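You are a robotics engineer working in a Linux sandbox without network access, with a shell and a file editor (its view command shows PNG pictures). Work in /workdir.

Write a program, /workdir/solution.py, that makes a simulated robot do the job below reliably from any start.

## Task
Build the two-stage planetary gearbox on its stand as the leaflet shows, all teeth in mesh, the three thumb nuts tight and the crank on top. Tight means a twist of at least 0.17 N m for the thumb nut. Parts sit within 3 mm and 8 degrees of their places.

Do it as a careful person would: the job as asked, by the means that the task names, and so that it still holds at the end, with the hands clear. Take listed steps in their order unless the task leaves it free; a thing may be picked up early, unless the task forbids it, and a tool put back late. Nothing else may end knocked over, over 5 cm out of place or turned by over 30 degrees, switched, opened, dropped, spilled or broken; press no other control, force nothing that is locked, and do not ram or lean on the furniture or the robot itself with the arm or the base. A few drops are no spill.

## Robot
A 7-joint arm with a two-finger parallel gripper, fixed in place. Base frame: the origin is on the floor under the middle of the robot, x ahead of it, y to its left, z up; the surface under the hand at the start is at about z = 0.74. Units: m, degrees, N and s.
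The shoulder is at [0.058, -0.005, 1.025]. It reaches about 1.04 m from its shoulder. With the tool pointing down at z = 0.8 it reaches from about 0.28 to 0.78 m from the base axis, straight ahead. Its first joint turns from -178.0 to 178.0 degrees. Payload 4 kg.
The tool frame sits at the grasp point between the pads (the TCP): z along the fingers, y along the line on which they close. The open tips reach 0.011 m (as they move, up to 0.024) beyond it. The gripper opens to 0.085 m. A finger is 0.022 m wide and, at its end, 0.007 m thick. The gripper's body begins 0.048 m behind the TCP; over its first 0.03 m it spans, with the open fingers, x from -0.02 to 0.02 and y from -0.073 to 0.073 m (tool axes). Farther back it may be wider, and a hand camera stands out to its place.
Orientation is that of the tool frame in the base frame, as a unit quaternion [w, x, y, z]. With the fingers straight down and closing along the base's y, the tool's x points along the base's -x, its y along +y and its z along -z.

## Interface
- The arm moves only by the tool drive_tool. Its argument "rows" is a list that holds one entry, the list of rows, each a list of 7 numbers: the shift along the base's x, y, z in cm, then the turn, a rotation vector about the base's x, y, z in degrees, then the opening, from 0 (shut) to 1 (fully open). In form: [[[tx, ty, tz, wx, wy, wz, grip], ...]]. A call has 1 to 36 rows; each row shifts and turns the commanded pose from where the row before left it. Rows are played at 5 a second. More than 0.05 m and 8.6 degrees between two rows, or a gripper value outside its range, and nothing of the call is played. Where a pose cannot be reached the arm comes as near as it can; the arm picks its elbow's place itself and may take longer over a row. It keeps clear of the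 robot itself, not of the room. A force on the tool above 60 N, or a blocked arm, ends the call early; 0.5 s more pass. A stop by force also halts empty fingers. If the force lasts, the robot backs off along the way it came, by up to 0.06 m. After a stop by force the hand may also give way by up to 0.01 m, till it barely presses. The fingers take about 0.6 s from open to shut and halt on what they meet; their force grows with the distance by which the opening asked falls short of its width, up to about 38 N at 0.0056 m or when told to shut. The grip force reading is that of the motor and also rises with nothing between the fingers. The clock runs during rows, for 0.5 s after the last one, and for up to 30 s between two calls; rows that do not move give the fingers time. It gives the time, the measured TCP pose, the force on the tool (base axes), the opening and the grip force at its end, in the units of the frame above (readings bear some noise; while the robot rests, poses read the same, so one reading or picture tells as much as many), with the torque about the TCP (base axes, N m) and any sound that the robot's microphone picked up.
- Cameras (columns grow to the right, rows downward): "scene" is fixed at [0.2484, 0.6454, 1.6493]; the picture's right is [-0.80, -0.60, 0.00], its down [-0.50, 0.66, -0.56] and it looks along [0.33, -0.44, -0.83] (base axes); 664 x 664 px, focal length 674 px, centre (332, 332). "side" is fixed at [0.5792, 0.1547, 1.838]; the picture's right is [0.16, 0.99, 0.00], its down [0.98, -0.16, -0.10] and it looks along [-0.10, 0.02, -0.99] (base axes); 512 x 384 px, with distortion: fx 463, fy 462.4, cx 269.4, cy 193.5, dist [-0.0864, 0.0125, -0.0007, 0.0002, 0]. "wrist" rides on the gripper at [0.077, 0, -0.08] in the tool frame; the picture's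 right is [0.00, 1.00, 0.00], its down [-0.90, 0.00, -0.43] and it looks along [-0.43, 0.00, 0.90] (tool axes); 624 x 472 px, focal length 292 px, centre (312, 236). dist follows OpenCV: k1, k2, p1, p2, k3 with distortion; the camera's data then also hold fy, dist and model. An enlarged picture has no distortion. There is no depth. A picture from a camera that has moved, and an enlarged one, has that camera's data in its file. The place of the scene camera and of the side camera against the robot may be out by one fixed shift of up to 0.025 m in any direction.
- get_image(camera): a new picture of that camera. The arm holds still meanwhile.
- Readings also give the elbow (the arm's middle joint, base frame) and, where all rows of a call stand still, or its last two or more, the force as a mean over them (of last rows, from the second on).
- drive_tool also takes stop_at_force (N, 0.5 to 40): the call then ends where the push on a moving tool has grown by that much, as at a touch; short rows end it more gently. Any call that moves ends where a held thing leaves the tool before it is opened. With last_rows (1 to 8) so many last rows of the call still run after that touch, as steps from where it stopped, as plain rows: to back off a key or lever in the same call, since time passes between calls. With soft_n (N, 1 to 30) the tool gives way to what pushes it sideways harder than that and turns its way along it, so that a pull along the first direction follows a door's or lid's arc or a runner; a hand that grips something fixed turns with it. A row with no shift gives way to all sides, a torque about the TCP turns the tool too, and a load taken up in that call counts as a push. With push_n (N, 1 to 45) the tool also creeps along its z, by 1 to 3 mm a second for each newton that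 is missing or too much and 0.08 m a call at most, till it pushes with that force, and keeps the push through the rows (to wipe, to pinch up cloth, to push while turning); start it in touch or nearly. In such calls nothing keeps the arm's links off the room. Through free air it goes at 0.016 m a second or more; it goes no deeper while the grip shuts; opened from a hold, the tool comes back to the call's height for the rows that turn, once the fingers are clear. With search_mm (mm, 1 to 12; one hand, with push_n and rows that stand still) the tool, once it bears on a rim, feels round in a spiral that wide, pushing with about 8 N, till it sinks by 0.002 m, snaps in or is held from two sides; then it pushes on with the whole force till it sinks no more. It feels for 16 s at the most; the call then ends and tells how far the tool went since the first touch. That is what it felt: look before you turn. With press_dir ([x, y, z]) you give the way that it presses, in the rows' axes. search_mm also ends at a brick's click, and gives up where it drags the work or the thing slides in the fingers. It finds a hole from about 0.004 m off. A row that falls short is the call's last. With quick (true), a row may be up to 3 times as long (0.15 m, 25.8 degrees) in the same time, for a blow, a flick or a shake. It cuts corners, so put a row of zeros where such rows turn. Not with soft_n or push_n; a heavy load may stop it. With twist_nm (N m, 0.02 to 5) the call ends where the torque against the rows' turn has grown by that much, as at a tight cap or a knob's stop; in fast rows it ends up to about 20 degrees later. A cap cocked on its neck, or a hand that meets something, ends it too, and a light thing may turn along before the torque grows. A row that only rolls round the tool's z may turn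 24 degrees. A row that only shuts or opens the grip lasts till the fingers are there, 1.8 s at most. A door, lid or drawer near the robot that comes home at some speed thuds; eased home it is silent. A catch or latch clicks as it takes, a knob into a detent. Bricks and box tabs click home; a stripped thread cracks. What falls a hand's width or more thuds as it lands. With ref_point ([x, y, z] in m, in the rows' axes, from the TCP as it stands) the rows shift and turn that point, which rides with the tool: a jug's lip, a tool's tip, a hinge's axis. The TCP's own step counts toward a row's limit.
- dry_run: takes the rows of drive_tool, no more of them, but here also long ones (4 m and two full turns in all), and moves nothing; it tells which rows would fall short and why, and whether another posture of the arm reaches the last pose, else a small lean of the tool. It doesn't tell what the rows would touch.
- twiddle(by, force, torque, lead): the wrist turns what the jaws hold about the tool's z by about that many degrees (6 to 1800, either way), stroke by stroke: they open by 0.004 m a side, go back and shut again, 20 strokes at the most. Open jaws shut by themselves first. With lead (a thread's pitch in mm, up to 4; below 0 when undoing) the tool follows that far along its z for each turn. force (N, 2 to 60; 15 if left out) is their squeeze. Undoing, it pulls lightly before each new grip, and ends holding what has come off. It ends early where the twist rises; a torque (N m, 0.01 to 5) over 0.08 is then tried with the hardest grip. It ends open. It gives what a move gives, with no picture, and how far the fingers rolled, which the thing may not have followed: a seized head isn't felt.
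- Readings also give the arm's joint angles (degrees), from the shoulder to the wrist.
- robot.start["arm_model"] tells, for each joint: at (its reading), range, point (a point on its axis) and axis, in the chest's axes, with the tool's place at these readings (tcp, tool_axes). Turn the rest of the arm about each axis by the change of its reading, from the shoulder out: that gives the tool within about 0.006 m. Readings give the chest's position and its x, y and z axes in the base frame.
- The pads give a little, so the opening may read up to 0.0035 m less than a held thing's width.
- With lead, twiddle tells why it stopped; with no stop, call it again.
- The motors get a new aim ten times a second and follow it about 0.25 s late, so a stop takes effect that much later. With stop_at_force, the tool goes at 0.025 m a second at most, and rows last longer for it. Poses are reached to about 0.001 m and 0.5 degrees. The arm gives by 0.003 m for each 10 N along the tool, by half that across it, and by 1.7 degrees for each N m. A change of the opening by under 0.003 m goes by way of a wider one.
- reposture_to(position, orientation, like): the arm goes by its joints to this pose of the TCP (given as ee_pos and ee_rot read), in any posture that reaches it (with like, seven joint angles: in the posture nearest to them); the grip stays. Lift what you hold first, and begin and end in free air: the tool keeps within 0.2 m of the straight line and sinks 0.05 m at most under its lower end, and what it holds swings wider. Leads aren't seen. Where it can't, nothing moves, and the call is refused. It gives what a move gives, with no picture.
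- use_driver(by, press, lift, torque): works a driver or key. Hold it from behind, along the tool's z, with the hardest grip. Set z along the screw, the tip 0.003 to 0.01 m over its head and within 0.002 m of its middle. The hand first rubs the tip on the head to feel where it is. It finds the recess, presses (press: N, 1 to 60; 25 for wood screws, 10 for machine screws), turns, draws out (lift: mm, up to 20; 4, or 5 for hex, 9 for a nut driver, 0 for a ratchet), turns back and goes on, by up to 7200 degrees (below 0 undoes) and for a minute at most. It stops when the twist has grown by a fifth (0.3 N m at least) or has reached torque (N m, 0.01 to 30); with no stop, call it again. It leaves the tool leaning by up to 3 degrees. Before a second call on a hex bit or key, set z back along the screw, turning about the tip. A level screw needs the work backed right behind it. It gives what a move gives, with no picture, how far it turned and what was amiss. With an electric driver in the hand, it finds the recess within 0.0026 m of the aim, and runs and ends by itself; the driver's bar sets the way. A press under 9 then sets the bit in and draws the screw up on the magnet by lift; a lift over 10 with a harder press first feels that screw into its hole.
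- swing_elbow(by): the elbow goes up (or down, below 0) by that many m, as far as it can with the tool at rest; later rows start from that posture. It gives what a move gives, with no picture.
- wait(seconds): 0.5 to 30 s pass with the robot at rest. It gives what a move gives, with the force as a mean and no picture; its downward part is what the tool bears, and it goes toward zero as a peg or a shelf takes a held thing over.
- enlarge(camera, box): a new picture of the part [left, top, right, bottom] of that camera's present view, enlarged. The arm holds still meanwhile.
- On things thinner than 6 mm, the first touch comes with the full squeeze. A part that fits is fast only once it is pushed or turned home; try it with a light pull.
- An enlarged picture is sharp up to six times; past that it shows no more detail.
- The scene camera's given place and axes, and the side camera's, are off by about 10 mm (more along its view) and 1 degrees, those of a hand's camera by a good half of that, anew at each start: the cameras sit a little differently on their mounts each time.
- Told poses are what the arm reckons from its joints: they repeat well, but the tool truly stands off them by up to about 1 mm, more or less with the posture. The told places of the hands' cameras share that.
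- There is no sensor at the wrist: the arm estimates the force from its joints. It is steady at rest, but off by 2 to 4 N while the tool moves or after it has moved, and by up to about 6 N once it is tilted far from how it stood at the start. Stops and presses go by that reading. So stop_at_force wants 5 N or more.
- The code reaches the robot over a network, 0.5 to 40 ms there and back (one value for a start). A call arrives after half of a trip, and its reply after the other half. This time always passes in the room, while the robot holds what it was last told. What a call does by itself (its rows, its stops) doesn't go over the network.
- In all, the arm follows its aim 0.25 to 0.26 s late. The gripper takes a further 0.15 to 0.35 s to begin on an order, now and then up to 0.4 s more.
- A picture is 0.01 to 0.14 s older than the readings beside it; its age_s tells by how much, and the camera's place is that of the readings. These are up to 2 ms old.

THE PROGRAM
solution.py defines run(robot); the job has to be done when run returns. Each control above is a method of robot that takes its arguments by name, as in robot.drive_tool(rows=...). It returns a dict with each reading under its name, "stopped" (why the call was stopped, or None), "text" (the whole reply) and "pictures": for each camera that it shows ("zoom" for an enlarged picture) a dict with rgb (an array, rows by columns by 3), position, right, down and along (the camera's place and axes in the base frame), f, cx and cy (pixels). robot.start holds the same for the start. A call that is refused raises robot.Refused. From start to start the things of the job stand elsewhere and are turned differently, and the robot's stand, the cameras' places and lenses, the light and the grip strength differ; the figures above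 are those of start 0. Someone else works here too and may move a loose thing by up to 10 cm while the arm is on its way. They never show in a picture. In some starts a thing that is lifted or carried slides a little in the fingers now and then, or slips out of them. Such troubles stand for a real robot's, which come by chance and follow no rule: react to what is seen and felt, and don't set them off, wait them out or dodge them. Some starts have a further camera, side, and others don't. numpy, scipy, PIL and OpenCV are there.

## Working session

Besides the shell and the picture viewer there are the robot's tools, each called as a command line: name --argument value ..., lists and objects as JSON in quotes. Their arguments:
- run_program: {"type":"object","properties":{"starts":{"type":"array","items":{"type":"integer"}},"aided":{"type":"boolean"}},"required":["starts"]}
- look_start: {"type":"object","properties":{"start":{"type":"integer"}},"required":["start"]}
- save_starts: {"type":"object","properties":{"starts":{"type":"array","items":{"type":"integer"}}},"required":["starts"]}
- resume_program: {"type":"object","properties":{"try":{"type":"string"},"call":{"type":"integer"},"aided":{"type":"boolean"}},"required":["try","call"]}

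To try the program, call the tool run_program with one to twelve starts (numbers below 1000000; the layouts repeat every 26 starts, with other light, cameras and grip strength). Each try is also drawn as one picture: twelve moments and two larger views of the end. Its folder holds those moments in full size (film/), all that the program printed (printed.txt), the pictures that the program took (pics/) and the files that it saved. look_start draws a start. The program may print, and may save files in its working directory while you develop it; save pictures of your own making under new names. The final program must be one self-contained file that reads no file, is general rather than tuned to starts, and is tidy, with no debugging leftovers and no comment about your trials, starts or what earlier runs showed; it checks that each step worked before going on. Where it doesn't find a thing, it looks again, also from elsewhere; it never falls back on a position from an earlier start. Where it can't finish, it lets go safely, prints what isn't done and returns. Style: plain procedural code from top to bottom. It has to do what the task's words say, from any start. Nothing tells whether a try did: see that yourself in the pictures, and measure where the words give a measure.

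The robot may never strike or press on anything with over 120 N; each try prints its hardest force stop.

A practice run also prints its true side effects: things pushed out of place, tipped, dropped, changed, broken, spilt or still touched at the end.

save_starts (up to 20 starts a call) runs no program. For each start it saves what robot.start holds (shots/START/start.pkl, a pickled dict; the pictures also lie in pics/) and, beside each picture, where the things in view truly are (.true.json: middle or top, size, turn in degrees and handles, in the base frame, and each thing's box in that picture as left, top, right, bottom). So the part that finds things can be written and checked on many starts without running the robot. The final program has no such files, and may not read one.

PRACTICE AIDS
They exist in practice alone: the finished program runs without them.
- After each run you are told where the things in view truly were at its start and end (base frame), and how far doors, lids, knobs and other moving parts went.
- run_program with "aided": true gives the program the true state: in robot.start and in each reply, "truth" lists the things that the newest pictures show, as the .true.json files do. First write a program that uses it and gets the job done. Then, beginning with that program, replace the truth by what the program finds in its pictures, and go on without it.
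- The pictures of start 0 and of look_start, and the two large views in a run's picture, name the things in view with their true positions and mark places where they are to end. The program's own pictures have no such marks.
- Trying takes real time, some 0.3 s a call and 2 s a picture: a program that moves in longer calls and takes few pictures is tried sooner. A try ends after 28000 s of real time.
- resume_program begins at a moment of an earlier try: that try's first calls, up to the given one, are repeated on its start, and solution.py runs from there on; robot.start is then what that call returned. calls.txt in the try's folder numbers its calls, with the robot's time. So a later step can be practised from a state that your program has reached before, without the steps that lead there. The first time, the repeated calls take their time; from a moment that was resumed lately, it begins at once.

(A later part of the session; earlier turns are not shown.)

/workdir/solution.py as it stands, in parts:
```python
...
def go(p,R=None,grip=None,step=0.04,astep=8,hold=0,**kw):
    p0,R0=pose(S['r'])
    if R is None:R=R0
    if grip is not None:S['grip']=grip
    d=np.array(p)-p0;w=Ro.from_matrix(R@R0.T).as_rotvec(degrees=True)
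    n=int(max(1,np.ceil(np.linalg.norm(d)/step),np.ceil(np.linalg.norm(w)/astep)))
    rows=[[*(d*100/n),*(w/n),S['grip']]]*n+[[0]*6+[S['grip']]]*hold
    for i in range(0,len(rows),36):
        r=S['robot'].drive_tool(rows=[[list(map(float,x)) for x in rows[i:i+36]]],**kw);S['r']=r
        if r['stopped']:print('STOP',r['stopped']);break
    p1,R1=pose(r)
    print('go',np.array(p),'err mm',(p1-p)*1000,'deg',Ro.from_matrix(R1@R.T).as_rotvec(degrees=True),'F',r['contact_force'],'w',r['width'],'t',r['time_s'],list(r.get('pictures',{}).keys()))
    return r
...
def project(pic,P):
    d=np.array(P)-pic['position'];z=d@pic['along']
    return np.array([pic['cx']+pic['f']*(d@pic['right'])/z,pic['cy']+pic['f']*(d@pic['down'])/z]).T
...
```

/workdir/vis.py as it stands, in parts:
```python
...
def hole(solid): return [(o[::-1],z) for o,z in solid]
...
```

View /workdir/tmp/a.png

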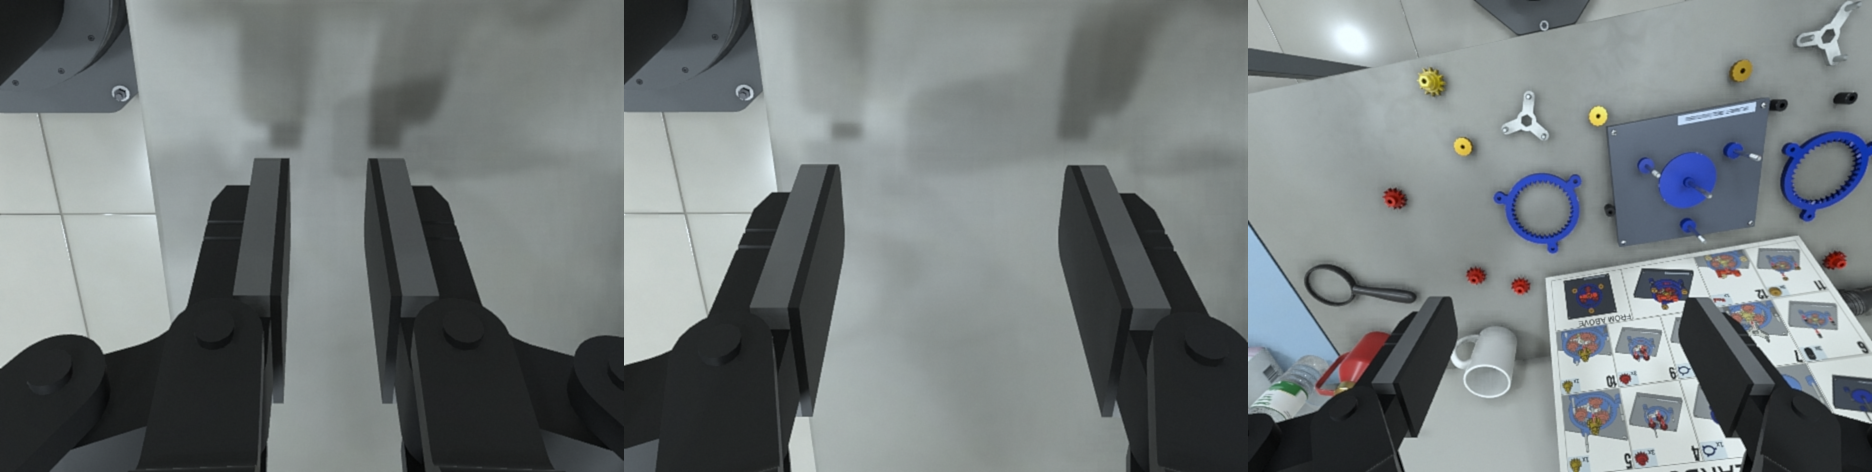

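```bash
mkdir -p /workdir/src; cd /workdir/src; cat > a_geom.py <<'E'
"""Builds the two-stage planetary gearbox on its stand, in the order of the leaflet.

Units are mm, degrees and N.  A pose is a pair (position, rotation matrix).
The hand frame is the tool frame turned so that its z points up along the wrist;
the hand camera is on its +x side and the fingers close along its y.
The stand frame has its origin on the axle, on top of the blue disc, with x toward the leaflet.
Things are found by fitting the edges of their shapes to pictures of the hand camera.
"""
import cv2
import numpy as np
from scipy.spatial import cKDTree
from scipy.spatial.transform import Rotation

UP = np.array([0.0, 0.0, 1.0])
TOOL_TO_HAND = np.diag([1.0, -1.0, -1.0])

TABLE = -22.9           # table top, in the stand frame
STUD_CIRCLE = 68.0
STUD_TIP = 61.2
AXLE_TIP = 70.2
PIN_CIRCLE = 30.0
PIN_TIP = 23.8          # above the carrier's underside
STUDS = (0, 120, 240)

arm = {}                # the robot, its last reading and its calibration
cell = {}               # the stand, the leaflet, the loose parts and the built ones
models = {}             # edge models of all things


# ---------------------------------------------------------------- geometry

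def unit(v):
    return v / np.maximum(np.linalg.norm(v, axis=-1, keepdims=True), 1e-12)


def wrap(angle, period=360.0):
    return (angle + period / 2) % period - period / 2


def bearing(v):
    return float(np.degrees(np.arctan2(v[1], v[0])))


def rotation(vector):
    return Rotation.from_rotvec(vector, degrees=True).as_matrix()


def turn_between(R0, R1):
    return Rotation.from_matrix(R1 @ R0.T).as_rotvec(degrees=True)


def rot_z(angle):
    return rotation([0, 0, angle])


def lean(R):
    """The rotation vector that tips the vertical over to the frame's z axis."""
    axis = np.cross(UP, R[:, 2])
    return unit(axis) * np.degrees(np.arctan2(np.linalg.norm(axis), R[2, 2]))


def heading(R):
    return bearing((rotation(-lean(R)) @ R)[:, 0])


def pose(x=0.0, y=0.0, z=0.0, yaw=0.0, pitch=0.0):
    return np.array([x, y, z], float), rot_z(yaw) @ rotation([0, pitch, 0])


def chain(*poses):
    p, R = poses[0]
    for q, Q in poses[1:]:
        p, R = p + R @ q, R @ Q
    return p, R


def inverse(a):
    return -a[1].T @ a[0], a[1].T


def apply(a, points):
    return np.asarray(points, float) @ a[1].T + a[0]


def shifted(a, shift):
    return a[0] + shift, a[1]


def nudged(a, change):
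    """The pose shifted by change[:3] and turned about its origin by change[3:6]."""
    return a[0] + change[:3], rotation(change[3:6]) @ a[1]


# ---------------------------------------------------------------- shapes
# A solid is a stack of (outline, z); an outline that runs clockwise is a hole.

def circle(r, corners=48, x=0.0, turn=0.0):
    a = np.radians(turn + np.arange(corners) * 360 / corners)
    return np.c_[x + r * np.cos(a), r * np.sin(a)]


def rectangle(x0, x1, half):
    return np.array([[x1, -half], [x1, half], [x0, half], [x0, -half]], float)


def rounded_bar(x0, x1, half):
    a = np.radians(np.linspace(-90, 90, 13))
    return np.r_[np.c_[x1 + half * np.cos(a), half * np.sin(a)], [[x0, half], [x0, -half]]]


def prism(outline, z0, z1):
    return [(outline, z0), (outline, z1)]


def lathe(profile, corners=48, x=0.0, turn=0.0):
    return [(circle(r, corners, x, turn), z) for r, z in profile]


def bore(r, height, corners=32, x=0.0, turn=0.0):
    return prism(circle(r, corners, x, turn)[::-1], 0, height)


def around(solid, count):
    turns = [rot_z(i * 360 / count)[:2, :2] for i in range(count)]
    return [[(outline @ R.T, z) for outline, z in solid] for R in turns]


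def tooth(flank, height):
    """A tooth from its (radius, half width) pairs, with a roof at either end."""
    outline = np.array([(r, -w) for r, w in flank] + flank[::-1], float)
    ridge = outline * [1, 0.33]
    return [(ridge, 0), (outline, 1.6), (outline, height - 1.6), (ridge, height)]


def shapes():
    """The solids of each thing, listed so that later ones cover earlier ones."""
    gear = around(tooth([(11.6, 1.7), (13.6, 1.95), (15.3, 1.6), (17.1, 0.55)], 10), 12)
    gear.append(prism(circle(11.9), 0, 10))
    a = np.radians(np.arange(112) * 360 / 112)
    knurl = circle(1, 112) * (12.05 + 0.42 * np.cos(14 * a))[:, None]
    return {
        "planet": gear + [lathe([(7.5, 10), (7.5, 19.6), (7.1, 20)]), bore(3.82, 20)],
        "sun": gear + [prism(circle(10), 10, 21.5),
                       lathe([(8.1, 21.5), (8.1, 28), (6.43, 29.85)], 6), bore(3.3, 29.85)],
        "spacer": [lathe([(7.1, 0), (7.48, 0.4), (7.48, 19.6), (7.1, 20)]), bore(3.42, 20)],
        "nut": [[(knurl * 0.97, 3.5), (knurl, 3.85), (knurl, 13.2), (knurl * 0.97, 13.55)],
                bore(3.33, 13.55)],
        "carrier": around(prism(rounded_bar(9, PIN_CIRCLE, 7), 0, 7.5), 3)
        + [prism(circle(13), 0, 7.5), bore(8.65, 7.5, 6)]
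        + around(lathe([(3.5, 7.5), (3.5, 21.8), (1.96, PIN_TIP)], 24, PIN_CIRCLE), 3),
        "crank": [prism(rounded_bar(-20, 36, 7), 0, 7.5), prism(circle(13), 0, 7.5),
                  bore(8.65, 7.5, 6, turn=30), lathe([(11, 0), (11, 15.8), (10.1, 16.8)], x=-26),
                  lathe([(6.5, 7.5), (6.5, 31.9), (5.55, 32.8)], x=36)],
        "ring": around(prism(rectangle(52, 64, 7), 0, 9.8), 3)
        + around(prism(circle(8.9, 32, STUD_CIRCLE), 0, 9.8), 3)
        + [prism(circle(57.05, 96), 0, 9.8), bore(47.9, 9.8, 96)]
        + around(bore(3.4, 9.8, 24, STUD_CIRCLE), 3)
        + around(tooth([(43.1, 0.74), (45.5, 2.1), (47.9, 3.45)], 9.8), 36),
        "stand": [prism(rectangle(-90.2, 92, 105.05), TABLE, -4.7), prism(circle(40.1, 96), -4.7, 0),
                  prism(circle(6.1, 32), 0, 7.05),
                  lathe([(3, 7.05), (3, AXLE_TIP - 2.1), (1.5, AXLE_TIP)], 24)]
        + around(prism(circle(10.05, 48, STUD_CIRCLE), -4.7, 8), 3)
        + around(lathe([(3, 8), (3, STUD_TIP - 1.5), (2.05, STUD_TIP)], 24, STUD_CIRCLE), 3),
        "leaflet": [[(rectangle(0, 2, 210), 2), (rectangle(150, 152, 210), 262)]],
    }


def make_model(solids):
    """Samples the edges of the solids, and maps their height to tell what they hide."""
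    span = max(np.abs(outline).max() for solid in solids for outline, _ in solid) + 2
    grid = max(0.2, span / 400)
    top = np.full((int(2 * span / grid),) * 2, -99, np.float32)
    edges = []
    for solid in solids:
        here = np.array([np.c_[outline, np.full(len(outline), z)] for outline, z in solid])
        after = np.roll(here, -1, axis=1)
        sides = unit(np.cross((after - here)[:-1] + (after - here)[1:], np.diff(here + after, axis=0)))
        lid = np.broadcast_to(UP, here[:1].shape)
        faces = np.concatenate([-lid, sides, lid])
        crease = np.zeros(here.shape[:2] + (1,))
        crease[-1] = 1
        edges.append(np.dstack([here, after, faces[:-1], faces[1:], crease]))
        hollow = np.cross(here[0], after[0])[:, 2].sum() < 0
        if not hollow:
            edges.append(np.dstack([here[:-1], here[1:], sides, np.roll(sides, 1, axis=1), crease[1:] * 0]))
        for low, high in zip(here[:-1], here[1:]):
            for level in np.linspace(low, high, 5):
                corners = np.int32((level[:, :2] + span) / grid * 16)
                cv2.fillPoly(top, [corners], -99.0 if hollow else float(level[0, 2]), shift=4)
    edges = np.concatenate([e.reshape(-1, 13) for e in edges])
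    lengths = np.linalg.norm(edges[:, 3:6] - edges[:, :3], axis=1)
    counts = np.maximum(1, np.round(lengths / max(0.6, span / 70))).astype(int)
    share = np.concatenate([(np.arange(n) + 0.5) / n for n in counts])[:, None]
    edges = np.repeat(edges, counts, axis=0)
    along = edges[:, 3:6] - edges[:, :3]
    points = edges[:, :3] + share * along
    rows, cols = np.nonzero(top[::10, ::10] > -99)
    surface = np.c_[cols * 10 * grid - span, rows * 10 * grid - span, top[rows * 10, cols * 10]]
    cloud = np.r_[surface, points]
    cloud = cloud[np.unique(np.round(cloud / 1.5), axis=0, return_index=True)[1]]
    return {"points": points, "along": unit(along), "below": edges[:, 6:9], "above": edges[:, 9:12],
            "crease": edges[:, 12] > 0, "top": top, "span": span, "grid": grid,
            "height": float(top.max()), "cloud": cloud}

E
cat > b_vision.py <<'E'

# ---------------------------------------------------------------- fitting shapes to pictures

def make_view(picture):
    """A picture with its camera's pose as told, and colours weighted to play shadows down."""
    axes = np.array([picture["right"], picture["down"], picture["along"]], float).T
    smooth = cv2.GaussianBlur(np.float32(picture["rgb"]), (0, 0), 0.8)
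    grey = smooth.mean(axis=2, keepdims=True)
    return {"pose": (np.array(picture["position"]) * 1000, Rotation.from_matrix(axes).as_matrix()),
            "f": picture["f"], "centre": np.array([picture["cx"], picture["cy"]]) - 0.5,
            "rgb": smooth, "image": grey * 0.6 + (smooth - grey) * 1.5}


def seen_from(frame, view):
    return dict(view, pose=chain(inverse(frame), view["pose"]))


def project(view, points):
    q = (points - view["pose"][0]) @ view["pose"][1]
    return q[..., :2] / np.maximum(q[..., 2:], 1e-3) * view["f"] + view["centre"]


def back_project(view, pixels, z):
    """Where the rays through the pixels meet the level z."""
    flat = (np.asarray(pixels, float) - view["centre"]) / view["f"]
    rays = np.concatenate([flat, np.ones_like(flat[..., :1])], axis=-1) @ view["pose"][1].T
    return view["pose"][0] + rays * (z - view["pose"][0][2]) / np.minimum(rays[..., 2:], -1e-3)


def pixels_per_mm(view, point):
    return view["f"] / np.linalg.norm(point - view["pose"][0])


def in_picture(view, pixels):
    return ((pixels > 3) & (pixels < np.array(view["rgb"].shape[1::-1]) - 4)).all(axis=-1)


def hidden_by(model, points, eye):
    """Which points the model hides from the eye; both are given in the model's frame."""
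    rays = (eye - points) / np.maximum(eye[2] - points[:, 2:], 1e-3)
    rise = np.linspace(0, 1, 60) ** 1.5 * np.maximum(model["height"] - points[:, 2:], 0)
    path = points[:, None] + rays[:, None] * rise[..., None]
    cells = np.round((path[..., :2] + model["span"]) / model["grid"])
    cells = np.clip(cells, 0, len(model["top"]) - 1).astype(int)
    return (model["top"][cells[..., 1], cells[..., 0]] > path[..., 2] + 0.02).any(axis=1)


def hidden_by_fingers(view, points):
    """Which points, in the view's frame, lie behind the fingers."""
    if "fingers" not in view:
        return np.zeros(len(points), bool)
    pixels = np.round(project(view, points)).astype(int)
    size = np.array(view["fingers"].shape[::-1]) - 1
    cols, rows = np.clip(pixels, 0, size).T
    depth = (points - view["pose"][0]) @ view["pose"][1][:, 2]
    return depth > view["fingers"][rows, cols]


def visible_edges(view, model, where, others=(), most=900):
    """Edge points and their directions, in the model's frame, that the view should show."""
    eye = apply(inverse(where), view["pose"][0])
    sight = eye - model["points"]
    below = (model["below"] * sight).sum(axis=1) > 0
    above = (model["above"] * sight).sum(axis=1) > 0
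    index = np.flatnonzero((below != above) | (model["crease"] & above))
    index = index[np.linspace(0, len(index) - 1, min(len(index), 2 * most)).astype(int)]
    outward = unit((model["below"][index] + model["above"][index]) * [1, 1, 0])
    beside = model["points"][index] + 2.2 * model["grid"] * outward
    shown = ~hidden_by(model, beside - 0.1 * UP, eye)
    index, beside = index[shown], apply(where, beside[shown])
    shown = in_picture(view, project(view, beside)) & ~hidden_by_fingers(view, beside)
    for other in others:
        back = inverse(other["pose"])
        shown &= ~hidden_by(models[other["kind"]], apply(back, beside + UP), apply(back, view["pose"][0]))
    return model["points"][index[shown]], model["along"][index[shown]]


def edge_pixels(view, where, points, along):
    """Pixels of the edge points, and the edges' normals in the picture."""
    pixels = project(view, apply(where, points))
    run = unit(project(view, apply(where, points + 0.2 * along)) - pixels)
    return pixels, np.c_[run[:, 1], -run[:, 0]]


def sample(image, pixels):
    at = np.float32(pixels)
    return cv2.remap(image, at[..., 0], at[..., 1], cv2.INTER_LINEAR, borderMode=cv2.BORDER_REPLICATE)


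def find_edges(view, pixels, normals, reach):
    """How far along each normal the picture has an edge, and a weight for its strength."""
    steps = np.arange(-np.ceil(reach) - 2, np.ceil(reach) + 2.1, 0.5)
    line = pixels[:, None] + steps[:, None] * normals[:, None]
    sideways = np.c_[-normals[:, 1], normals[:, 0]][:, None]
    profile = sum(sample(view["image"], line + s * sideways) for s in (-1.2, 0, 1.2)) / 3
    slope = np.linalg.norm(profile[:, 2:] - profile[:, :-2], axis=2)
    before, at, after = slope[:, :-2], slope[:, 1:-1], slope[:, 2:]
    steps = steps[2:-2]
    merit = np.sqrt(at) * ((at > before) & (at >= after)) * np.exp(-(steps / reach) ** 2)
    best = np.arange(len(pixels)), merit.argmax(axis=1)
    bend = np.minimum(before[best] - 2 * at[best] + after[best], -1e-6)
    offsets = steps[best[1]] + 0.25 * (before[best] - after[best]) / bend
    weights = np.clip((at[best] - 1.5) / 5, 0, 1) * (np.abs(offsets) < reach) * (merit[best] > 0)
    return np.where(weights > 0, offsets, 0), weights


def edge_field(view, blur):
    """The direction of the picture's edges as a doubled angle, whatever their contrast."""
    gx = cv2.Sobel(view["image"], cv2.CV_32F, 1, 0) / 8
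    gy = cv2.Sobel(view["image"], cv2.CV_32F, 0, 1) / 8
    xx, yy, xy = (gx * gx).sum(axis=2), (gy * gy).sum(axis=2), (gx * gy).sum(axis=2)
    field = np.dstack([xx - yy, 2 * xy]) / (xx + yy + 12)[..., None]
    return cv2.GaussianBlur(field, (0, 0), blur)


def agreement(field, pixels, normals):
    """How well the picture's edges run along the given ones: about 0 by chance, at most 1."""
    doubled = np.c_[normals[:, 0] ** 2 - normals[:, 1] ** 2, 2 * normals[:, 0] * normals[:, 1]]
    return (sample(field, pixels.reshape(-1, len(normals), 2)) * doubled).sum(axis=2).mean(axis=1)


def spread(radius, step):
    return np.arange(-round(radius / step), round(radius / step) + 1) * step


def shift_grid(step, x=0.0, y=0.0, z=0.0):
    return np.stack(np.meshgrid(spread(x, step), spread(y, step), spread(z, step)), axis=-1).reshape(-1, 3)


def best_match(view, kind, guesses, shifts, step, others=()):
    """Tries each guessed pose with each shift; gives the best score and its pose."""
    field = edge_field(view, max(0.8, 0.5 * step * pixels_per_mm(view, guesses[0][0])))
    best = (-1.0, guesses[0])
    for where in guesses:
        points, along = visible_edges(view, models[kind], where, others, 250)
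        if len(points) < 25:
            continue
        normals = edge_pixels(view, where, points, along)[1]
        scores = agreement(field, project(view, apply(where, points) + shifts[:, None]), normals)
        if scores.max() > best[0]:
            best = (float(scores.max()), shifted(where, shifts[scores.argmax()]))
    return best


def match_edges(view, kind, where, reach, others=()):
    points, along = visible_edges(view, models[kind], where, others)
    if len(points) < 25:
        return None
    pixels, normals = edge_pixels(view, where, points, along)
    offsets, weights = find_edges(view, pixels, normals, reach)
    return {"points": points, "pixels": pixels + offsets[:, None] * normals, "normals": normals,
            "weights": weights, "close": (np.abs(offsets) < 1.2) * np.minimum(1, 2 * weights)}


def edge_errors(view, where, match):
    return ((project(view, apply(where, match["points"])) - match["pixels"]) * match["normals"]).sum(axis=1)


def robust_fit(errors, weights, start, slack, scale, rounds=4):
    """Minimises errors(x), in pixels, ignoring outliers and keeping x within about slack of zero."""
    x = np.array(start, float)
    prior = 1 / np.array(slack, float) ** 2
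    for _ in range(rounds):
        now = errors(x)
        slopes = np.array([errors(x + 1e-3 * e) - now for e in np.eye(len(x))]).T / 1e-3
        w = weights / (1 + (now / scale) ** 2)
        x -= np.linalg.solve((slopes.T * w) @ slopes + np.diag(prior), (slopes.T * w) @ now + prior * x)
    return x


def refine(view, kind, guess, slack, reach=1.0, others=()):
    """Fits a pose to the picture; gives the share of its edges that show, and the pose."""
    change = np.zeros(6)
    reach *= pixels_per_mm(view, guess[0])
    for pixels in np.maximum([reach, reach * 0.6, reach * 0.35, reach * 0.2], [2.5, 2, 1.8, 1.5]):
        match = match_edges(view, kind, nudged(guess, change), pixels, others)
        if match is None:
            return 0.0, guess
        change = robust_fit(lambda x: edge_errors(view, nudged(guess, x), match),
                            match["weights"] * 150 / len(match["weights"]), change, slack, max(0.4, pixels / 4))
    match = match_edges(view, kind, nudged(guess, change), 2.0, others)
    return (float(match["close"].mean()) if match else 0.0), nudged(guess, change)


SYMMETRY = {"planet": 30, "sun": 60, "spacer": 360, "nut": 360 / 14, "carrier": 120,
            "ring": 120, "crank": 360, "stand": 360, "leaflet": 360}


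def locate(view, kind, guess, radius, swing, others=(), slack=(5, 5, 1, 0.2, 0.2, 10)):
    """Finds a thing that stands within radius and swing (a turn about z) of the guess."""
    size = models[kind]["span"]
    step = max(radius / 8, 0.6, 1.2 / pixels_per_mm(view, guess[0]))
    swing = 0 if kind == "spacer" else min(swing, SYMMETRY[kind] / 2)
    while True:
        turn = np.degrees(1.5 * step / size)
        guesses = [(guess[0], rot_z(a) @ guess[1]) for a in spread(swing, turn)]
        guess = best_match(view, kind, guesses, shift_grid(step, radius, radius), step, others)[1]
        if step < max(0.9, 1.5 / pixels_per_mm(view, guess[0])):
            return refine(view, kind, guess, slack, 1.5 * step, others)
        radius, swing, step = 1.5 * step, min(swing, 1.2 * turn), step / 2.2

E
cat > c_motion.py <<'E'

# ---------------------------------------------------------------- the arm

def call(control, **arguments):
    reply = getattr(arm["robot"], control)(**arguments)
    dev_call(control, arguments, reply)  # DEV
    if "ee_pos" in reply:
        arm["reading"] = reply
    return reply


def hand():
    w, x, y, z = arm["reading"]["ee_rot"]
    return np.array(arm["reading"]["ee_pos"]) * 1000, Rotation.from_quat([x, y, z, w]).as_matrix() @ TOOL_TO_HAND


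def width():
    return arm["reading"]["width"] * 1000


def finger_tip(gap):
    """How far the finger tips reach past the TCP: they swing on links as they open."""
    return 57.5 * np.sqrt(1 - ((gap / 2 - 5.5) / 57.5) ** 2) - 33.3


def start_arm(robot):
    start = robot.start
    arm.update(robot=robot, reading=start, opening=1.0, mount=pose(), held=None)
    joints = np.array(start["arm_model"]["point"]) * 1000
    arm["shoulder"] = np.array(start["chest position"]) * 1000 + [joints[0, 0], joints[0, 1], joints[1, 2]]
    arm["links"] = np.linalg.norm([joints[3] - joints[1], joints[5] - joints[3],
                                   np.array(start["arm_model"]["tcp"]) * 1000 - joints[5]], axis=1)
    arm["lens"] = make_view(start["pictures"]["wrist"])
    arm["camera"] = chain(inverse(hand()), arm["lens"]["pose"])


def wrist_offset(where):
    return where[0] + arm["links"][2] * where[1][:, 2] - arm["shoulder"]


def roll(where):
    """About the angle of the last joint: 0 with the camera on the side away from the robot."""
    return wrap(heading(where[1]) - bearing(wrist_offset(where)))


def in_reach(where, spare=12.0):
    upper, fore, _ = arm["links"]
    wrist = wrist_offset(where)
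    distance = np.linalg.norm(wrist)
    if not 280 < distance < upper + fore - spare or np.hypot(*wrist[:2]) < 215:
        return False
    line = wrist / distance
    along = (distance ** 2 + upper ** 2 - fore ** 2) / (2 * distance)
    elbow = along * line + np.sqrt(upper ** 2 - along ** 2) * unit(UP - line[2] * line)
    return bool(unit(elbow - wrist) @ where[1][:, 2] > np.cos(np.radians(108)))


def usable(where, spare=12.0):
    return in_reach(where, spare) and abs(roll(where)) < 155


def blend(a, b, shares, roll_a=None):
    """Poses between a and b, turning the way round that the last joint allows."""
    turn_a = bearing(wrist_offset(a)) + (roll(a) if roll_a is None else roll_a)
    turn_b = bearing(wrist_offset(b)) + roll(b)
    lean_a, lean_b = lean(a[1]), lean(b[1])
    return [(a[0] + s * (b[0] - a[0]),
             rotation(lean_a + s * (lean_b - lean_a)) @ rot_z(turn_a + s * (turn_b - turn_a))) for s in shares]


def present_roll():
    joint = arm["reading"]["joint angles"][6]
    return joint + wrap(roll(hand()) - joint)


def play(steps, **options):
    """Plays (shift, turn) steps; tells why the robot stopped them, if it did."""
    rows = [[float(v) for v in (*(np.array(shift) / 10), *turn, arm["opening"])] for shift, turn in steps]
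    for first in range(0, len(rows), 36):
        stopped = call("drive_tool", rows=[rows[first:first + 36]], **options)["stopped"]
        if stopped:
            return stopped
    return None


def move(target, stride=40.0, rest=1, **options):
    """Moves the hand in a straight line, easing in and out."""
    here = hand()
    track = blend(here, target, np.linspace(0, 1, 9), present_roll())
    turn = sum(np.linalg.norm(turn_between(a[1], b[1])) for a, b in zip(track, track[1:]))
    count = int(max(np.linalg.norm(target[0] - here[0]) / stride, turn / 8.0)) + 1
    speeds = [0.5] + [1] * (count - 1) + [0.5] if count > 1 else [1]
    track = blend(here, target, np.cumsum([0] + speeds) / count, present_roll())
    steps = [(b[0] - a[0], turn_between(a[1], b[1])) for a, b in zip(track, track[1:])]
    return play(steps + [(np.zeros(3), np.zeros(3))] * rest, **options)


def slide(shift, stride=3.0, turn=(0, 0, 0), **options):
    """Shifts and turns the commanded pose in short, even steps."""
    count = int(max(np.linalg.norm(shift) / stride, np.linalg.norm(turn) / 3)) + 1
    return play([(np.array(shift, float) / count, np.array(turn, float) / count)] * count, **options)


def set_fingers(gap):
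    arm["opening"] = float(np.clip(gap / 85, 0, 1))
    play([(np.zeros(3), np.zeros(3))] * 3)


def camera_at(where):
    return dict(arm["lens"], pose=chain(where, arm["camera"], arm["mount"]))


def finger_depths(view, gap):
    """For each pixel, the depth from which on the fingers hide things."""
    depths = np.full(view["rgb"].shape[:2], np.inf, np.float32)
    view = seen_from(hand(), view)
    tip = -finger_tip(gap)
    for x, inner, outer, low, high in ((11.5, 0, 7.5, -0.5, 38), (8, 6, 14, 6, 40), (14, 0, 36, 36, 60),
                                       (20, -4, 62, 56, 75)):
        for side in (-1, 1):
            for level in np.arange(low, high, 4.0):
                box = np.array([(a, side * (gap / 2 + b), tip + c)
                                for a in (-x, x) for b in (inner, outer) for c in (level, min(high, level + 4))])
                depth = ((box - view["pose"][0]) @ view["pose"][1][:, 2]).min()
                outline = cv2.convexHull(np.int32(np.clip(project(view, box), -9999, 9999)))
                cv2.fillConvexPoly(depths, outline, float(depth))
    return depths


def look(point=None, size=None):
    """A picture of the hand camera: all of it, or the part about size wide around a point."""
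    if point is None:
        picture = call("get_image", camera="wrist")["pictures"]["wrist"]
    else:
        camera = camera_at(hand())
        full = np.array(camera["rgb"].shape[1::-1])
        depth = (point - camera["pose"][0]) @ camera["pose"][1][:, 2]
        half = full / 2 * np.clip(size * camera["f"] / depth / full[1], 1 / 6, 1)
        middle = np.clip(project(camera, point), half, full - half)
        box = [int(round(v)) for v in (*(middle - half), *(middle + half))]
        picture = call("enlarge", camera="wrist", box=box)["pictures"]["zoom"]
    view = make_view(picture)
    view["told"] = view["pose"]
    view["pose"] = chain(view["told"], arm["mount"])
    view["fingers"] = finger_depths(view, width())
    dev_view(view, picture)  # DEV
    return view


# ---------------------------------------------------------------- keeping clear

def hand_spheres(gap):
    """Spheres (x, y, z, radius) that cover the fingers, the cameras and the wrist."""
    tip, half = -finger_tip(gap), gap / 2
    finger = [(x, half + 3.5, tip + h, 3.8) for x in (-7.5, -2.5, 2.5, 7.5) for h in (3.5, 9)]
    finger += [(x, half + 6.5, tip + h, 7) for x in (-5, 5) for h in (16, 26)]
    finger += [(x, half + 9, tip + 40, 11) for x in (-5, 5)]
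    finger += [(0, half + 22, tip + 53, 14), (0, 48, 50, 19), (0, 53, 68, 21), (60, 28, 165, 30)]
    middle = [(0, 0, 75, 30), (0, 0, 110, 45), (83, 0, 93, 31), (-60, 0, 130, 35),
              (0, 0, 170, 48), (0, 0, 240, 48), (0, 0, 310, 55)]
    return np.array(finger + [(x, -y, z, r) for x, y, z, r in finger] + middle, float)


def obstacles(skip=None):
    """A search tree of points on the stand, the leaflet, the parts and the back of the table."""
    things = [p for p in cell["loose"] + cell["built"] if p is not skip]
    clouds = [apply(p["pose"], models[p["kind"]]["cloud"]) for p in things]
    clouds.append(apply(cell["stand"], models["stand"]["cloud"]))
    slant, across = (g.ravel() for g in np.meshgrid(np.linspace(0, 1, 40), np.linspace(-212, 212, 55)))
    clouds.append(apply(cell["leaflet"], np.c_[150 * slant, across, 262 * slant]))
    depths = [apply(inverse(cell["stand"]), p["pose"][0])[0] for p in cell["loose"]]
    back = max([235.0] + [d + 45 for d in depths])
    x, y, h = (g.ravel() for g in np.meshgrid([0, 25, 50], np.arange(-700, 500, 15), np.linspace(0, 1, 9)))
    clouds.append(apply(cell["stand"], np.c_[back + x, y, TABLE + h * np.where(y < -500, 250, 110)]))
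    return cKDTree(np.concatenate(clouds))


def clearance(tree, poses, gap, load=None):
    """The least room that the hand, and a part held in it, have at any of the poses."""
    spheres = hand_spheres(gap)
    if load is not None:
        points = apply(load["pose"], models[load["kind"]]["cloud"])
        points = points[::max(1, len(points) // 120)]
        spheres = np.r_[spheres, np.c_[points, np.full(len(points), 2.0)]]
    centres = np.array([apply(p, spheres[:, :3]) for p in poses])
    room = np.minimum(tree.query(centres, distance_upper_bound=110)[0], 110) - spheres[:, 3]
    above_table = centres[..., 2] - spheres[:, 3] - table_level()
    return float(min(room.min(), above_table[:, spheres[:, 3] > 10].min()))


def table_level():
    return cell["stand"][0][2] + TABLE


def routes(start, goal):
    """Ways from start to goal, from the straight one to those higher up and farther from the leaflet."""
    yield [goal]
    for rise in (0, 40, 80, 130):
        level = max(start[0][2], goal[0][2]) + rise
        for limit in (np.inf, 20, -70):
            for first, last in ((0, 1), (0, 0.6), (0.4, 1), (0.3, 0.7)):
                vias = []
                for share, R in ((first, start[1]), (last, goal[1])):
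                    point = apply(inverse(cell["stand"]), start[0] + share * (goal[0] - start[0]))
                    point = apply(cell["stand"], [min(point[0], limit), point[1], point[2]])
                    vias.append((np.array([point[0], point[1], level]), R))
                yield vias + [goal]


def travel(goal):
    """Takes the hand to a pose in free air by the first route with room enough."""
    tree, start = obstacles(), hand()
    gap, load = width(), arm["held"]
    wanted = min(18, clearance(tree, [start, goal], gap, load) - 1)
    best = (-np.inf, [goal])
    for route in routes(start, goal):
        track, first_roll = [], present_roll()
        for a, b in zip([start] + route, route):
            count = int(np.linalg.norm(b[0] - a[0]) / 15 + abs(roll(b) - first_roll) / 10) + 2
            track += blend(a, b, np.linspace(0, 1, count)[1:], first_roll)
            first_roll = roll(b)
        if all(in_reach(p, 4) for p in track[2:]):
            room = clearance(tree, track, gap, load)
            if room > best[0]:
                best = (room, route)
            if room >= wanted:
                break
    log("travel", len(best[1]), "room", round(best[0], 1), "wanted", round(wanted, 1))  # DEV
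    for where in best[1]:
        here = hand()
        if where is goal or np.linalg.norm(where[0] - here[0]) + np.linalg.norm(turn_between(here[1], where[1])) > 3:
            stopped = move(where, 30 if load else 45, rest=2 if where is goal else 0)
            if stopped:
                return stopped
    return None


def aim_camera(point, distance, yaw, tilt, slant=10.0):
    """The hand pose that has the point on the camera ray which runs at slant to the fingers."""
    R = pose(yaw=yaw, pitch=-tilt)[1]
    ray = rotation([0, slant, 0]) @ -UP
    return point - R @ (arm["camera"][0] + distance * ray), R


def viewpoint(point, distance, yaw=None, tilts=(0, 10, 20, 30, 40, 50), slant=10.0):
    """A free hand pose from which the camera sees the point, as near to the given yaw as may be."""
    yaw = heading(hand()[1]) if yaw is None else yaw
    tree = obstacles()
    options = []
    for rank, tilt in enumerate(tilts):
        for turn in np.arange(-180, 180, 20):
            where = aim_camera(point, distance, yaw + turn, tilt, slant)
            if usable(where):
                options.append((25 * rank + abs(turn) / 2, len(options), where))
    for _, _, where in sorted(options):
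        if clearance(tree, [where], width(), arm["held"]) > 20:
            return where
    return None

E
cat > d_find.py <<'E'

# ---------------------------------------------------------------- finding the stand

def find_disc(view, level):
    """Where a picture shows the stand's solid blue disc, or None."""
    grid = np.stack(np.meshgrid(np.arange(-200, 1000, 2.0), np.arange(-900, 900, 2.0), [level]), axis=-1)[:, :, 0]
    pixels = project(view, grid)
    red, green, blue = np.moveaxis(sample(view["rgb"], pixels), 2, 0)
    mask = (blue > 1.4 * red + 10) & (blue > 1.3 * green) & in_picture(view, pixels)
    radius = 2 * np.hypot(*np.mgrid[-25:26, -25:26])
    kernel = 1.0 * (radius < 38) - ((radius > 43) & (radius < 50))
    score = cv2.filter2D(np.float32(mask), -1, kernel / (radius < 38).sum())
    return grid[np.unravel_index(score.argmax(), score.shape)] if score.max() > 0.62 else None


def stand_sightings(level):
    """Rough places of the stand: from the first pictures, then from looks around the table."""
    for name in ("scene", "wrist", "side"):
        if name in arm["robot"].start["pictures"]:
            yield find_disc(make_view(arm["robot"].start["pictures"][name]), level)
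    for direction in (0, 40, -40):
        move(chain(pose(yaw=direction), pose(450, 0, level + 320, pitch=-20)), rest=2)
        yield find_disc(look(), level)


def find_stand():
    """Sets a first pose of the stand, from a picture taken right above it."""
    level = 740 - TABLE
    for place in stand_sightings(level):
        if place is None:
            continue
        outward = bearing(place - arm["shoulder"])
        move(aim_camera(place, 340, outward + np.sign(present_roll()) * 70, 0), rest=2)
        view = look(place, 290)
        place = find_disc(view, level)
        if place is not None:
            score, where = locate(view, "stand", pose(*place, outward), 10, 60, slack=(9, 9, 9, 0.5, 0.5, 9))
            dev_fit("stand", view, "stand", where, score)  # DEV
            if score > 0.45:
                cell["stand"] = pose(*where[0], heading(where[1]))
                cell["leaflet"] = chain(cell["stand"], pose(115, -20, TABLE))
                return True
    return False


def calibrate():
    """Looks at the stand from many sides, to find both its pose and how the camera sits on the hand."""
    first = cell["stand"]
    outward = bearing(first[0] - arm["shoulder"])
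    side = np.sign(present_roll())
    shots, found = [], np.zeros(10)

    def solved(x):
        return nudged(pose(), x[:6]), nudged(first, np.r_[x[6:9], 0, 0, x[9]])

    def errors(x):
        mount, stand = solved(x)
        return np.concatenate([edge_errors(dict(v, pose=chain(v["told"], mount)), stand, m) for v, m in shots])

    for turn, tilt, distance in ((140, 0, 240), (80, -25, 240), (70, 25, 250), (0, 0, 230), (0, 30, 260),
                                 (-70, 25, 250), (-80, -25, 240), (-140, 0, 240)):
        target = cell["stand"][0] + 15 * UP
        where = viewpoint(target, distance, outward + side * turn, (tilt, tilt / 2, 0), 14)
        if where is None or travel(where):
            continue
        view = look(target, 185)
        score, seen = locate(view, "stand", cell["stand"], 14 if len(shots) < 4 else 5, 2, slack=(9, 9, 9, 1, 1, 3))
        dev_fit("cal", view, "stand", seen, score)  # DEV
        if score > 0.45:
            shots.append((view, match_edges(view, "stand", seen, 1.5)))
            weights = np.concatenate([m["weights"] for _, m in shots]) * 0.05
            for scale in (30, 5, 1):
                found = robust_fit(errors, weights, found, [6] * 3 + [0.7] * 3 + [20] * 3 + [3], scale)
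            arm["mount"], cell["stand"] = solved(found)
    log("calibration", found, "median", np.median(np.abs(errors(found))), cell["stand"][0], heading(cell["stand"][1]))  # DEV
    return len(shots) >= 5 and np.median(np.abs(errors(found))) < 1.0

E
cat > dev.py <<'E'

import os, pickle, sys, time, traceback, base64
np.set_printoptions(precision=2, suppress=True, linewidth=220)
DEV = {"calls": 0, "views": 0, "log": None, "t0": time.time()}
def log(*a):
    if DEV["log"] is None: DEV["log"] = open("log.txt", "w")
    t = arm.get("reading", {}).get("time_s", 0)
    print(f"[{DEV['calls']} {t}]", *[round(float(x), 2) if isinstance(x, (float, np.floating)) else x for x in a], file=DEV["log"], flush=True)
def dev_call(control, arguments, reply):
    DEV["calls"] += 1
    extra = [l for l in reply["text"].split("\n") if l.split(":")[0] not in ("time_s", "ee_pos", "ee_rot", "contact_force", "ft_torque", "width", "gripper_force", "joint angles", "elbow", "chest position", "chest axes", "joints allow a turn about the tool's z of")]
    if control not in ("enlarge", "get_image") and (reply["stopped"] or extra):
        log("   !", control, {k: v for k, v in arguments.items() if k != "rows"}, " | ".join(extra)[:400], reply.get("ee_pos"), reply.get("contact_force"), reply.get("width"))
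    if "ee_pos" in reply:
        with open("trace.txt", "a") as f: print(DEV["calls"], control, reply["time_s"], reply["ee_pos"], reply["ee_rot"], reply["contact_force"], reply["ft_torque"], reply["width"], reply["joint angles"], file=f)
def dev_view(view, picture):
    DEV["views"] += 1; view["n"] = DEV["calls"]
    pickle.dump({"pic": {k: v for k, v in picture.items() if k != "rgb"}, "arm": {k: (v if k != "lens" else {"f": v["f"], "centre": v["centre"]}) for k, v in arm.items() if k not in ("robot", "reading")},
                 "reading": {k: v for k, v in arm["reading"].items() if k != "pictures"}, "cell": cell}, open(f"v{DEV['calls']:04d}.pkl", "wb"))
def draw(view, items):
    im = np.ascontiguousarray(np.clip(view["rgb"], 0, 255).astype(np.uint8)[:, :, ::-1])
    for kind, where, others in items:
        pts, _ = visible_edges(view, models[kind], where, others)
        for u in project(view, apply(where, pts)): cv2.circle(im, tuple(int(v) for v in u * 16), 8, (0, 255, 0), -1, cv2.LINE_AA, 4)
    return im
def dev_fit(tag, view, kind, where, score, others=()):
    im = draw(view, [(kind, where, others)])
    cv2.putText(im, f"{view.get('n')} {tag} {kind} {score:.2f}", (5, 18), 0, 0.6, (255, 0, 255), 2)
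    DEV["fits"] = DEV.get("fits", 0) + 1
    cv2.imwrite(f"f{view.get('n', 0):04d}_{DEV['fits']}_{tag}_{kind}.jpg", im, [1, 85])
    log("  fit", tag, kind, score, where[0], "yaw", heading(where[1]), "lean", lean(where[1])[:2])
def dev_checkpoint(tag):
    pickle.dump({"arm": {k: v for k, v in arm.items() if k not in ("robot", "reading", "lens")}, "lens": {"f": arm["lens"]["f"], "centre": arm["lens"]["centre"]}, "cell": cell, "calls": DEV["calls"]}, open(f"ck{DEV['calls']:04d}.pkl", "wb"))
    log("CHECKPOINT", tag, "real", round(time.time() - DEV["t0"]), "cpu", round(time.process_time()))
def dev_restore(robot, blob):
    d = pickle.loads(base64.b64decode(blob))
    arm.update(d["arm"], robot=robot, reading=robot.start, lens=dict(d["lens"], rgb=np.zeros((472, 624, 3), np.float32)))
    cell.update(d["cell"]); DEV["calls"] = d["calls"]
E
cat > x_survey.py <<'E'

def run(robot):
    models.update({kind: make_model(solids) for kind, solids in shapes().items()})
    cell.update(loose=[], built=[])
    start_arm(robot)
    log(find_stand())
    log(calibrate())
    dev_checkpoint('cal')
    for x, y in ((-120, -320), (90, -350), (-120, -100), (-120, 120), (-120, 330), (90, 330), (20, 170), (20, -170)):
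        point = apply(cell["stand"], [x, y, TABLE])
        where = viewpoint(point, 330, heading(cell["stand"][1]), (10, 20, 30, 40, 50), 12)
        log(x, y, where and (heading(where[1]), lean(where[1])))
        travel(where)
        look(point, 290)
    dev_checkpoint('survey')
E
cd ..; cat > mk.py <<'E'
import sys,re,base64
# usage: mk.py final | mk.py dev main.py [checkpoint]
import glob
parts=sorted(glob.glob('src/[a-w]_*.py'))
src=''.join(open(f).read() for f in parts)
if sys.argv[1]=='final':
    src=''.join(l for l in src.splitlines(True) if not l.rstrip().endswith('# DEV'))
    src=src.rstrip()+'\n'
else:
    src+=open('src/dev.py').read()
    src+='\nRESUME = %r\n'%(base64.b64encode(open(sys.argv[3],'rb').read()) if len(sys.argv)>3 else None)
    if len(sys.argv)>2 and sys.argv[2]!='-': src+=open('src/'+sys.argv[2]).read()
open('solution.py' if sys.argv[1]!='lib' else 'lib.py','w').write(src)
E
python3 mk.py dev x_survey.py; python3 mk.py lib; python3 -c "
import time;t=time.time()
from lib import *
models.update({kind: make_model(solids) for kind, solids in shapes().items()});print(time.time()-t,{k:(len(m['points']),len(m['cloud'])) for k,m in models.items()},[finger_tip(g) for g in (0,15,26,43,85)])"
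```

```text
0.3556671142578125 {'planet': (5032, 1423), 'sun': (5352, 1588), 'spacer': (2080, 612), 'nut': (2528, 573), 'carrier': (4722, 1710), 'crank': (5312, 1846), 'ring': (7680, 5584), 'stand': (7224, 10101), 'leaflet': (956, 998)} [np.float64(23.936352085016743), np.float64(24.16520686467596), np.float64(23.7087712549569), np.float64(21.92906843320825), np.float64(10.714202253363638)]
```

run_program --starts '[0,5,7,10]'

```text
start 0: the program ran to its end; ended at 49 s after 34 calls; force stops 0; side effects: none; picture: runs/006_start0/film.png
truly, at the start (base frame, m): planet gear middle [0.752, 0.423, 0.75], turned 27.0 degrees; planet gear middle [0.648, 0.568, 0.75], turned -42.0 degrees; planet gear middle [0.715, 0.522, 0.75], turned -15.0 degrees; planet carrier middle [0.41, 0.347, 0.752], turned -123.0 degrees; sun gear middle [0.583, 0.486, 0.755], turned 174.0 degrees; ring gear middle [0.602, 0.372, 0.745], turned -99.0 degrees; planet gear middle [0.677, -0.183, 0.75], turned 79.0 degrees; planet gear middle [0.521, -0.264, 0.75], turned 128.0 degrees; planet gear middle [0.712, -0.111, 0.75], turned 61.0 degrees; planet carrier middle [0.449, -0.048, 0.752], turned 11.0 degrees; sun gear middle [0.38, -0.152, 0.755], turned 46.0 degrees; ring gear middle [0.588, -0.044, 0.745], turned -87.0 degrees; spacer middle [0.485, 0.291, 0.75], turned 9.0 degrees; spacer middle [0.492, 0.377, 0.75], turned 100.0 degrees; spacer middle [0.594, 0.057, 0.75], turned 35.0 degrees; crank middle [0.446, 0.513, 0.757], turned -155.0 degrees
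truly, at the end (base frame, m): planet gear middle [0.752, 0.423, 0.75], turned 27.0 degrees; planet gear middle [0.648, 0.568, 0.75], turned -42.0 degrees; planet gear middle [0.715, 0.522, 0.75], turned -15.0 degrees; planet carrier middle [0.41, 0.347, 0.752], turned -123.0 degrees; sun gear middle [0.583, 0.486, 0.755], turned 174.0 degrees; ring gear middle [0.602, 0.372, 0.745], turned -99.0 degrees; planet gear middle [0.677, -0.183, 0.75], turned 79.0 degrees; planet gear middle [0.521, -0.264, 0.75], turned 128.0 degrees; planet gear middle [0.712, -0.111, 0.75], turned 61.0 degrees; planet carrier middle [0.449, -0.048, 0.752], turned 11.0 degrees; sun gear middle [0.38, -0.152, 0.755], turned 46.0 degrees; ring gear middle [0.588, -0.044, 0.745], turned -87.0 degrees; spacer middle [0.485, 0.291, 0.75], turned 9.0 degrees; spacer middle [0.492, 0.377, 0.75], turned 100.0 degrees; spacer middle [0.594, 0.057, 0.75], turned 35.0 degrees; crank middle [0.446, 0.513, 0.757], turned -155.0 degrees

start 5: the program ran to its end; ended at 48 s after 34 calls; force stops 0; side effects: none; picture: runs/006_start5/film.png
truly, at the start (base frame, m): planet gear middle [0.568, -0.044, 0.75], turned -23.0 degrees; planet gear middle [0.679, -0.273, 0.75], turned 102.0 degrees; planet gear middle [0.683, -0.169, 0.75], turned -26.0 degrees; planet carrier middle [0.307, -0.29, 0.752], turned 50.0 degrees; sun gear middle [0.782, -0.269, 0.755], turned -119.0 degrees; ring gear middle [0.528, -0.279, 0.745], turned -134.0 degrees; planet gear middle [0.087, -0.633, 0.75], turned 133.0 degrees; planet gear middle [0.012, -0.69, 0.75], turned -128.0 degrees; planet gear middle [0.14, -0.67, 0.75], turned 30.0 degrees; planet carrier middle [0.116, -0.49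, 0.752], turned 74.0 degrees; sun gear middle [0.203, -0.806, 0.755], turned -126.0 degrees; ring gear middle [0.219, -0.593, 0.745], turned -135.0 degrees; spacer middle [0.465, -0.077, 0.75], turned -83.0 degrees; spacer middle [0.629, -0.23, 0.75], turned -31.0 degrees; spacer middle [0.528, -0.005, 0.75], turned 24.0 degrees; crank middle [0.529, -0.122, 0.757], turned -33.0 degrees
truly, at the end (base frame, m): planet gear middle [0.568, -0.044, 0.75], turned -23.0 degrees; planet gear middle [0.679, -0.273, 0.75], turned 102.0 degrees; planet gear middle [0.683, -0.169, 0.75], turned -26.0 degrees; planet carrier middle [0.307, -0.29, 0.752], turned 50.0 degrees; sun gear middle [0.782, -0.269, 0.755], turned -119.0 degrees; ring gear middle [0.528, -0.279, 0.745], turned -134.0 degrees; planet gear middle [0.087, -0.633, 0.75], turned 133.0 degrees; planet gear middle [0.012, -0.69, 0.75], turned -128.0 degrees; planet gear middle [0.14, -0.67, 0.75], turned 30.0 degrees; planet carrier middle [0.116, -0.49, 0.752], turned 74.0 degrees; sun gear middle [0.203, -0.806, 0.755], turned -126.0 degrees; ring gear middle [0.219, -0.593, 0.745], turned -135.0 degrees; spacer middle [0.465, -0.077, 0.75], turned -83.0 degrees; spacer middle [0.629, -0.23, 0.75], turned -31.0 degrees; spacer middle [0.528, -0.005, 0.75], turned 24.0 degrees; crank middle [0.529, -0.122, 0.757], turned -33.0 degrees

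start 7: the program ran to its end; ended at 47 s after 34 calls; force stops 0; side effects: none; picture: runs/006_start7/film.png
truly, at the start (base frame, m): planet gear middle [0.55, 0.579, 0.75], turned -81.0 degrees; planet gear middle [0.691, 0.587, 0.75], turned 78.0 degrees; planet gear middle [0.792, 0.576, 0.75], turned 134.0 degrees; planet carrier middle [0.511, 0.409, 0.752], turned 2.0 degrees; sun gear middle [0.424, 0.606, 0.755], turned -100.0 degrees; ring gear middle [0.64, 0.451, 0.745], turned 10.0 degrees; planet gear middle [0.461, 0.011, 0.75], turned -108.0 degrees; planet gear middle [0.65, -0.04, 0.75], turned -5.0 degrees; planet gear middle [0.749, 0.022, 0.75], turned 152.0 degrees; planet carrier middle [0.662, -0.125, 0.752], turned 18.0 degrees; sun gear middle [0.498, -0.076, 0.755], turned -69.0 degrees; ring gear middle [0.604, 0.084, 0.745], turned -101.0 degrees; spacer middle [0.433, 0.429, 0.75], turned -153.0 degrees; spacer middle [0.424, 0.486, 0.75], turned 55.0 degrees; spacer middle [0.454, 0.154, 0.75], turned 12.0 degrees; crank middle [0.493, 0.501, 0.757], turned 116.0 degrees
truly, at the end (base frame, m): planet gear middle [0.55, 0.579, 0.75], turned -81.0 degrees; planet gear middle [0.691, 0.587, 0.75], turned 78.0 degrees; planet gear middle [0.792, 0.576, 0.75], turned 134.0 degrees; planet carrier middle [0.511, 0.409, 0.752], turned 2.0 degrees; sun gear middle [0.424, 0.606, 0.755], turned -100.0 degrees; ring gear middle [0.64, 0.451, 0.745], turned 10.0 degrees; planet gear middle [0.461, 0.011, 0.75], turned -108.0 degrees; planet gear middle [0.65, -0.04, 0.75], turned -5.0 degrees; planet gear middle [0.749, 0.022, 0.75], turned 152.0 degrees; planet carrier middle [0.662, -0.125, 0.752], turned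 18.0 degrees; sun gear middle [0.498, -0.076, 0.755], turned -69.0 degrees; ring gear middle [0.604, 0.084, 0.745], turned -101.0 degrees; spacer middle [0.433, 0.429, 0.75], turned -153.0 degrees; spacer middle [0.424, 0.486, 0.75], turned 55.0 degrees; spacer middle [0.454, 0.154, 0.75], turned 12.0 degrees; crank middle [0.493, 0.501, 0.757], turned 116.0 degrees

start 10: the program ran to its end; ended at 49 s after 34 calls; force stops 0; side effects: none; picture: runs/006_start10/film.png
truly, at the start (base frame, m): planet gear middle [0.466, 0.533, 0.75], turned -14.0 degrees; planet gear middle [0.49, 0.447, 0.75], turned -97.0 degrees; planet gear middle [0.361, 0.494, 0.75], turned 78.0 degrees; planet carrier middle [0.277, 0.182, 0.752], turned -112.0 degrees; sun gear middle [0.27, 0.319, 0.755], turned 163.0 degrees; ring gear middle [0.447, 0.319, 0.745], turned -45.0 degrees; planet gear middle [0.873, 0.049, 0.75], turned 172.0 degrees; planet gear middle [0.572, -0.092, 0.75], turned 39.0 degrees; planet gear middle [0.617, -0.056, 0.75], turned -121.0 degrees; planet carrier middle [0.821, -0.149, 0.752], turned -108.0 degrees; sun gear middle [0.84, -0.047, 0.755], turned -153.0 degrees; ring gear middle [0.744, 0.024, 0.745], turned -45.0 degrees; spacer middle [0.568, -0.013, 0.75], turned 81.0 degrees; spacer middle [0.363, 0.412, 0.75], turned 18.0 degrees; spacer middle [0.62, 0.062, 0.75], turned -144.0 degrees; crank middle [0.261, 0.451, 0.757], turned 70.0 degrees
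truly, at the end (base frame, m): planet gear middle [0.466, 0.533, 0.75], turned -14.0 degrees; planet gear middle [0.49, 0.447, 0.75], turned -97.0 degrees; planet gear middle [0.361, 0.494, 0.75], turned 78.0 degrees; planet carrier middle [0.277, 0.182, 0.752], turned -112.0 degrees; sun gear middle [0.27, 0.319, 0.755], turned 163.0 degrees; ring gear middle [0.447, 0.319, 0.745], turned -45.0 degrees; planet gear middle [0.873, 0.049, 0.75], turned 172.0 degrees; planet gear middle [0.572, -0.092, 0.75], turned 39.0 degrees; planet gear middle [0.617, -0.056, 0.75], turned -121.0 degrees; planet carrier middle [0.821, -0.149, 0.752], turned -108.0 degrees; sun gear middle [0.84, -0.047, 0.755], turned -153.0 degrees; ring gear middle [0.744, 0.024, 0.745], turned -45.0 degrees; spacer middle [0.568, -0.013, 0.75], turned 81.0 degrees; spacer middle [0.363, 0.412, 0.75], turned 18.0 degrees; spacer middle [0.62, 0.062, 0.75], turned -144.0 degrees; crank middle [0.261, 0.451, 0.757], turned 70.0 degrees
```

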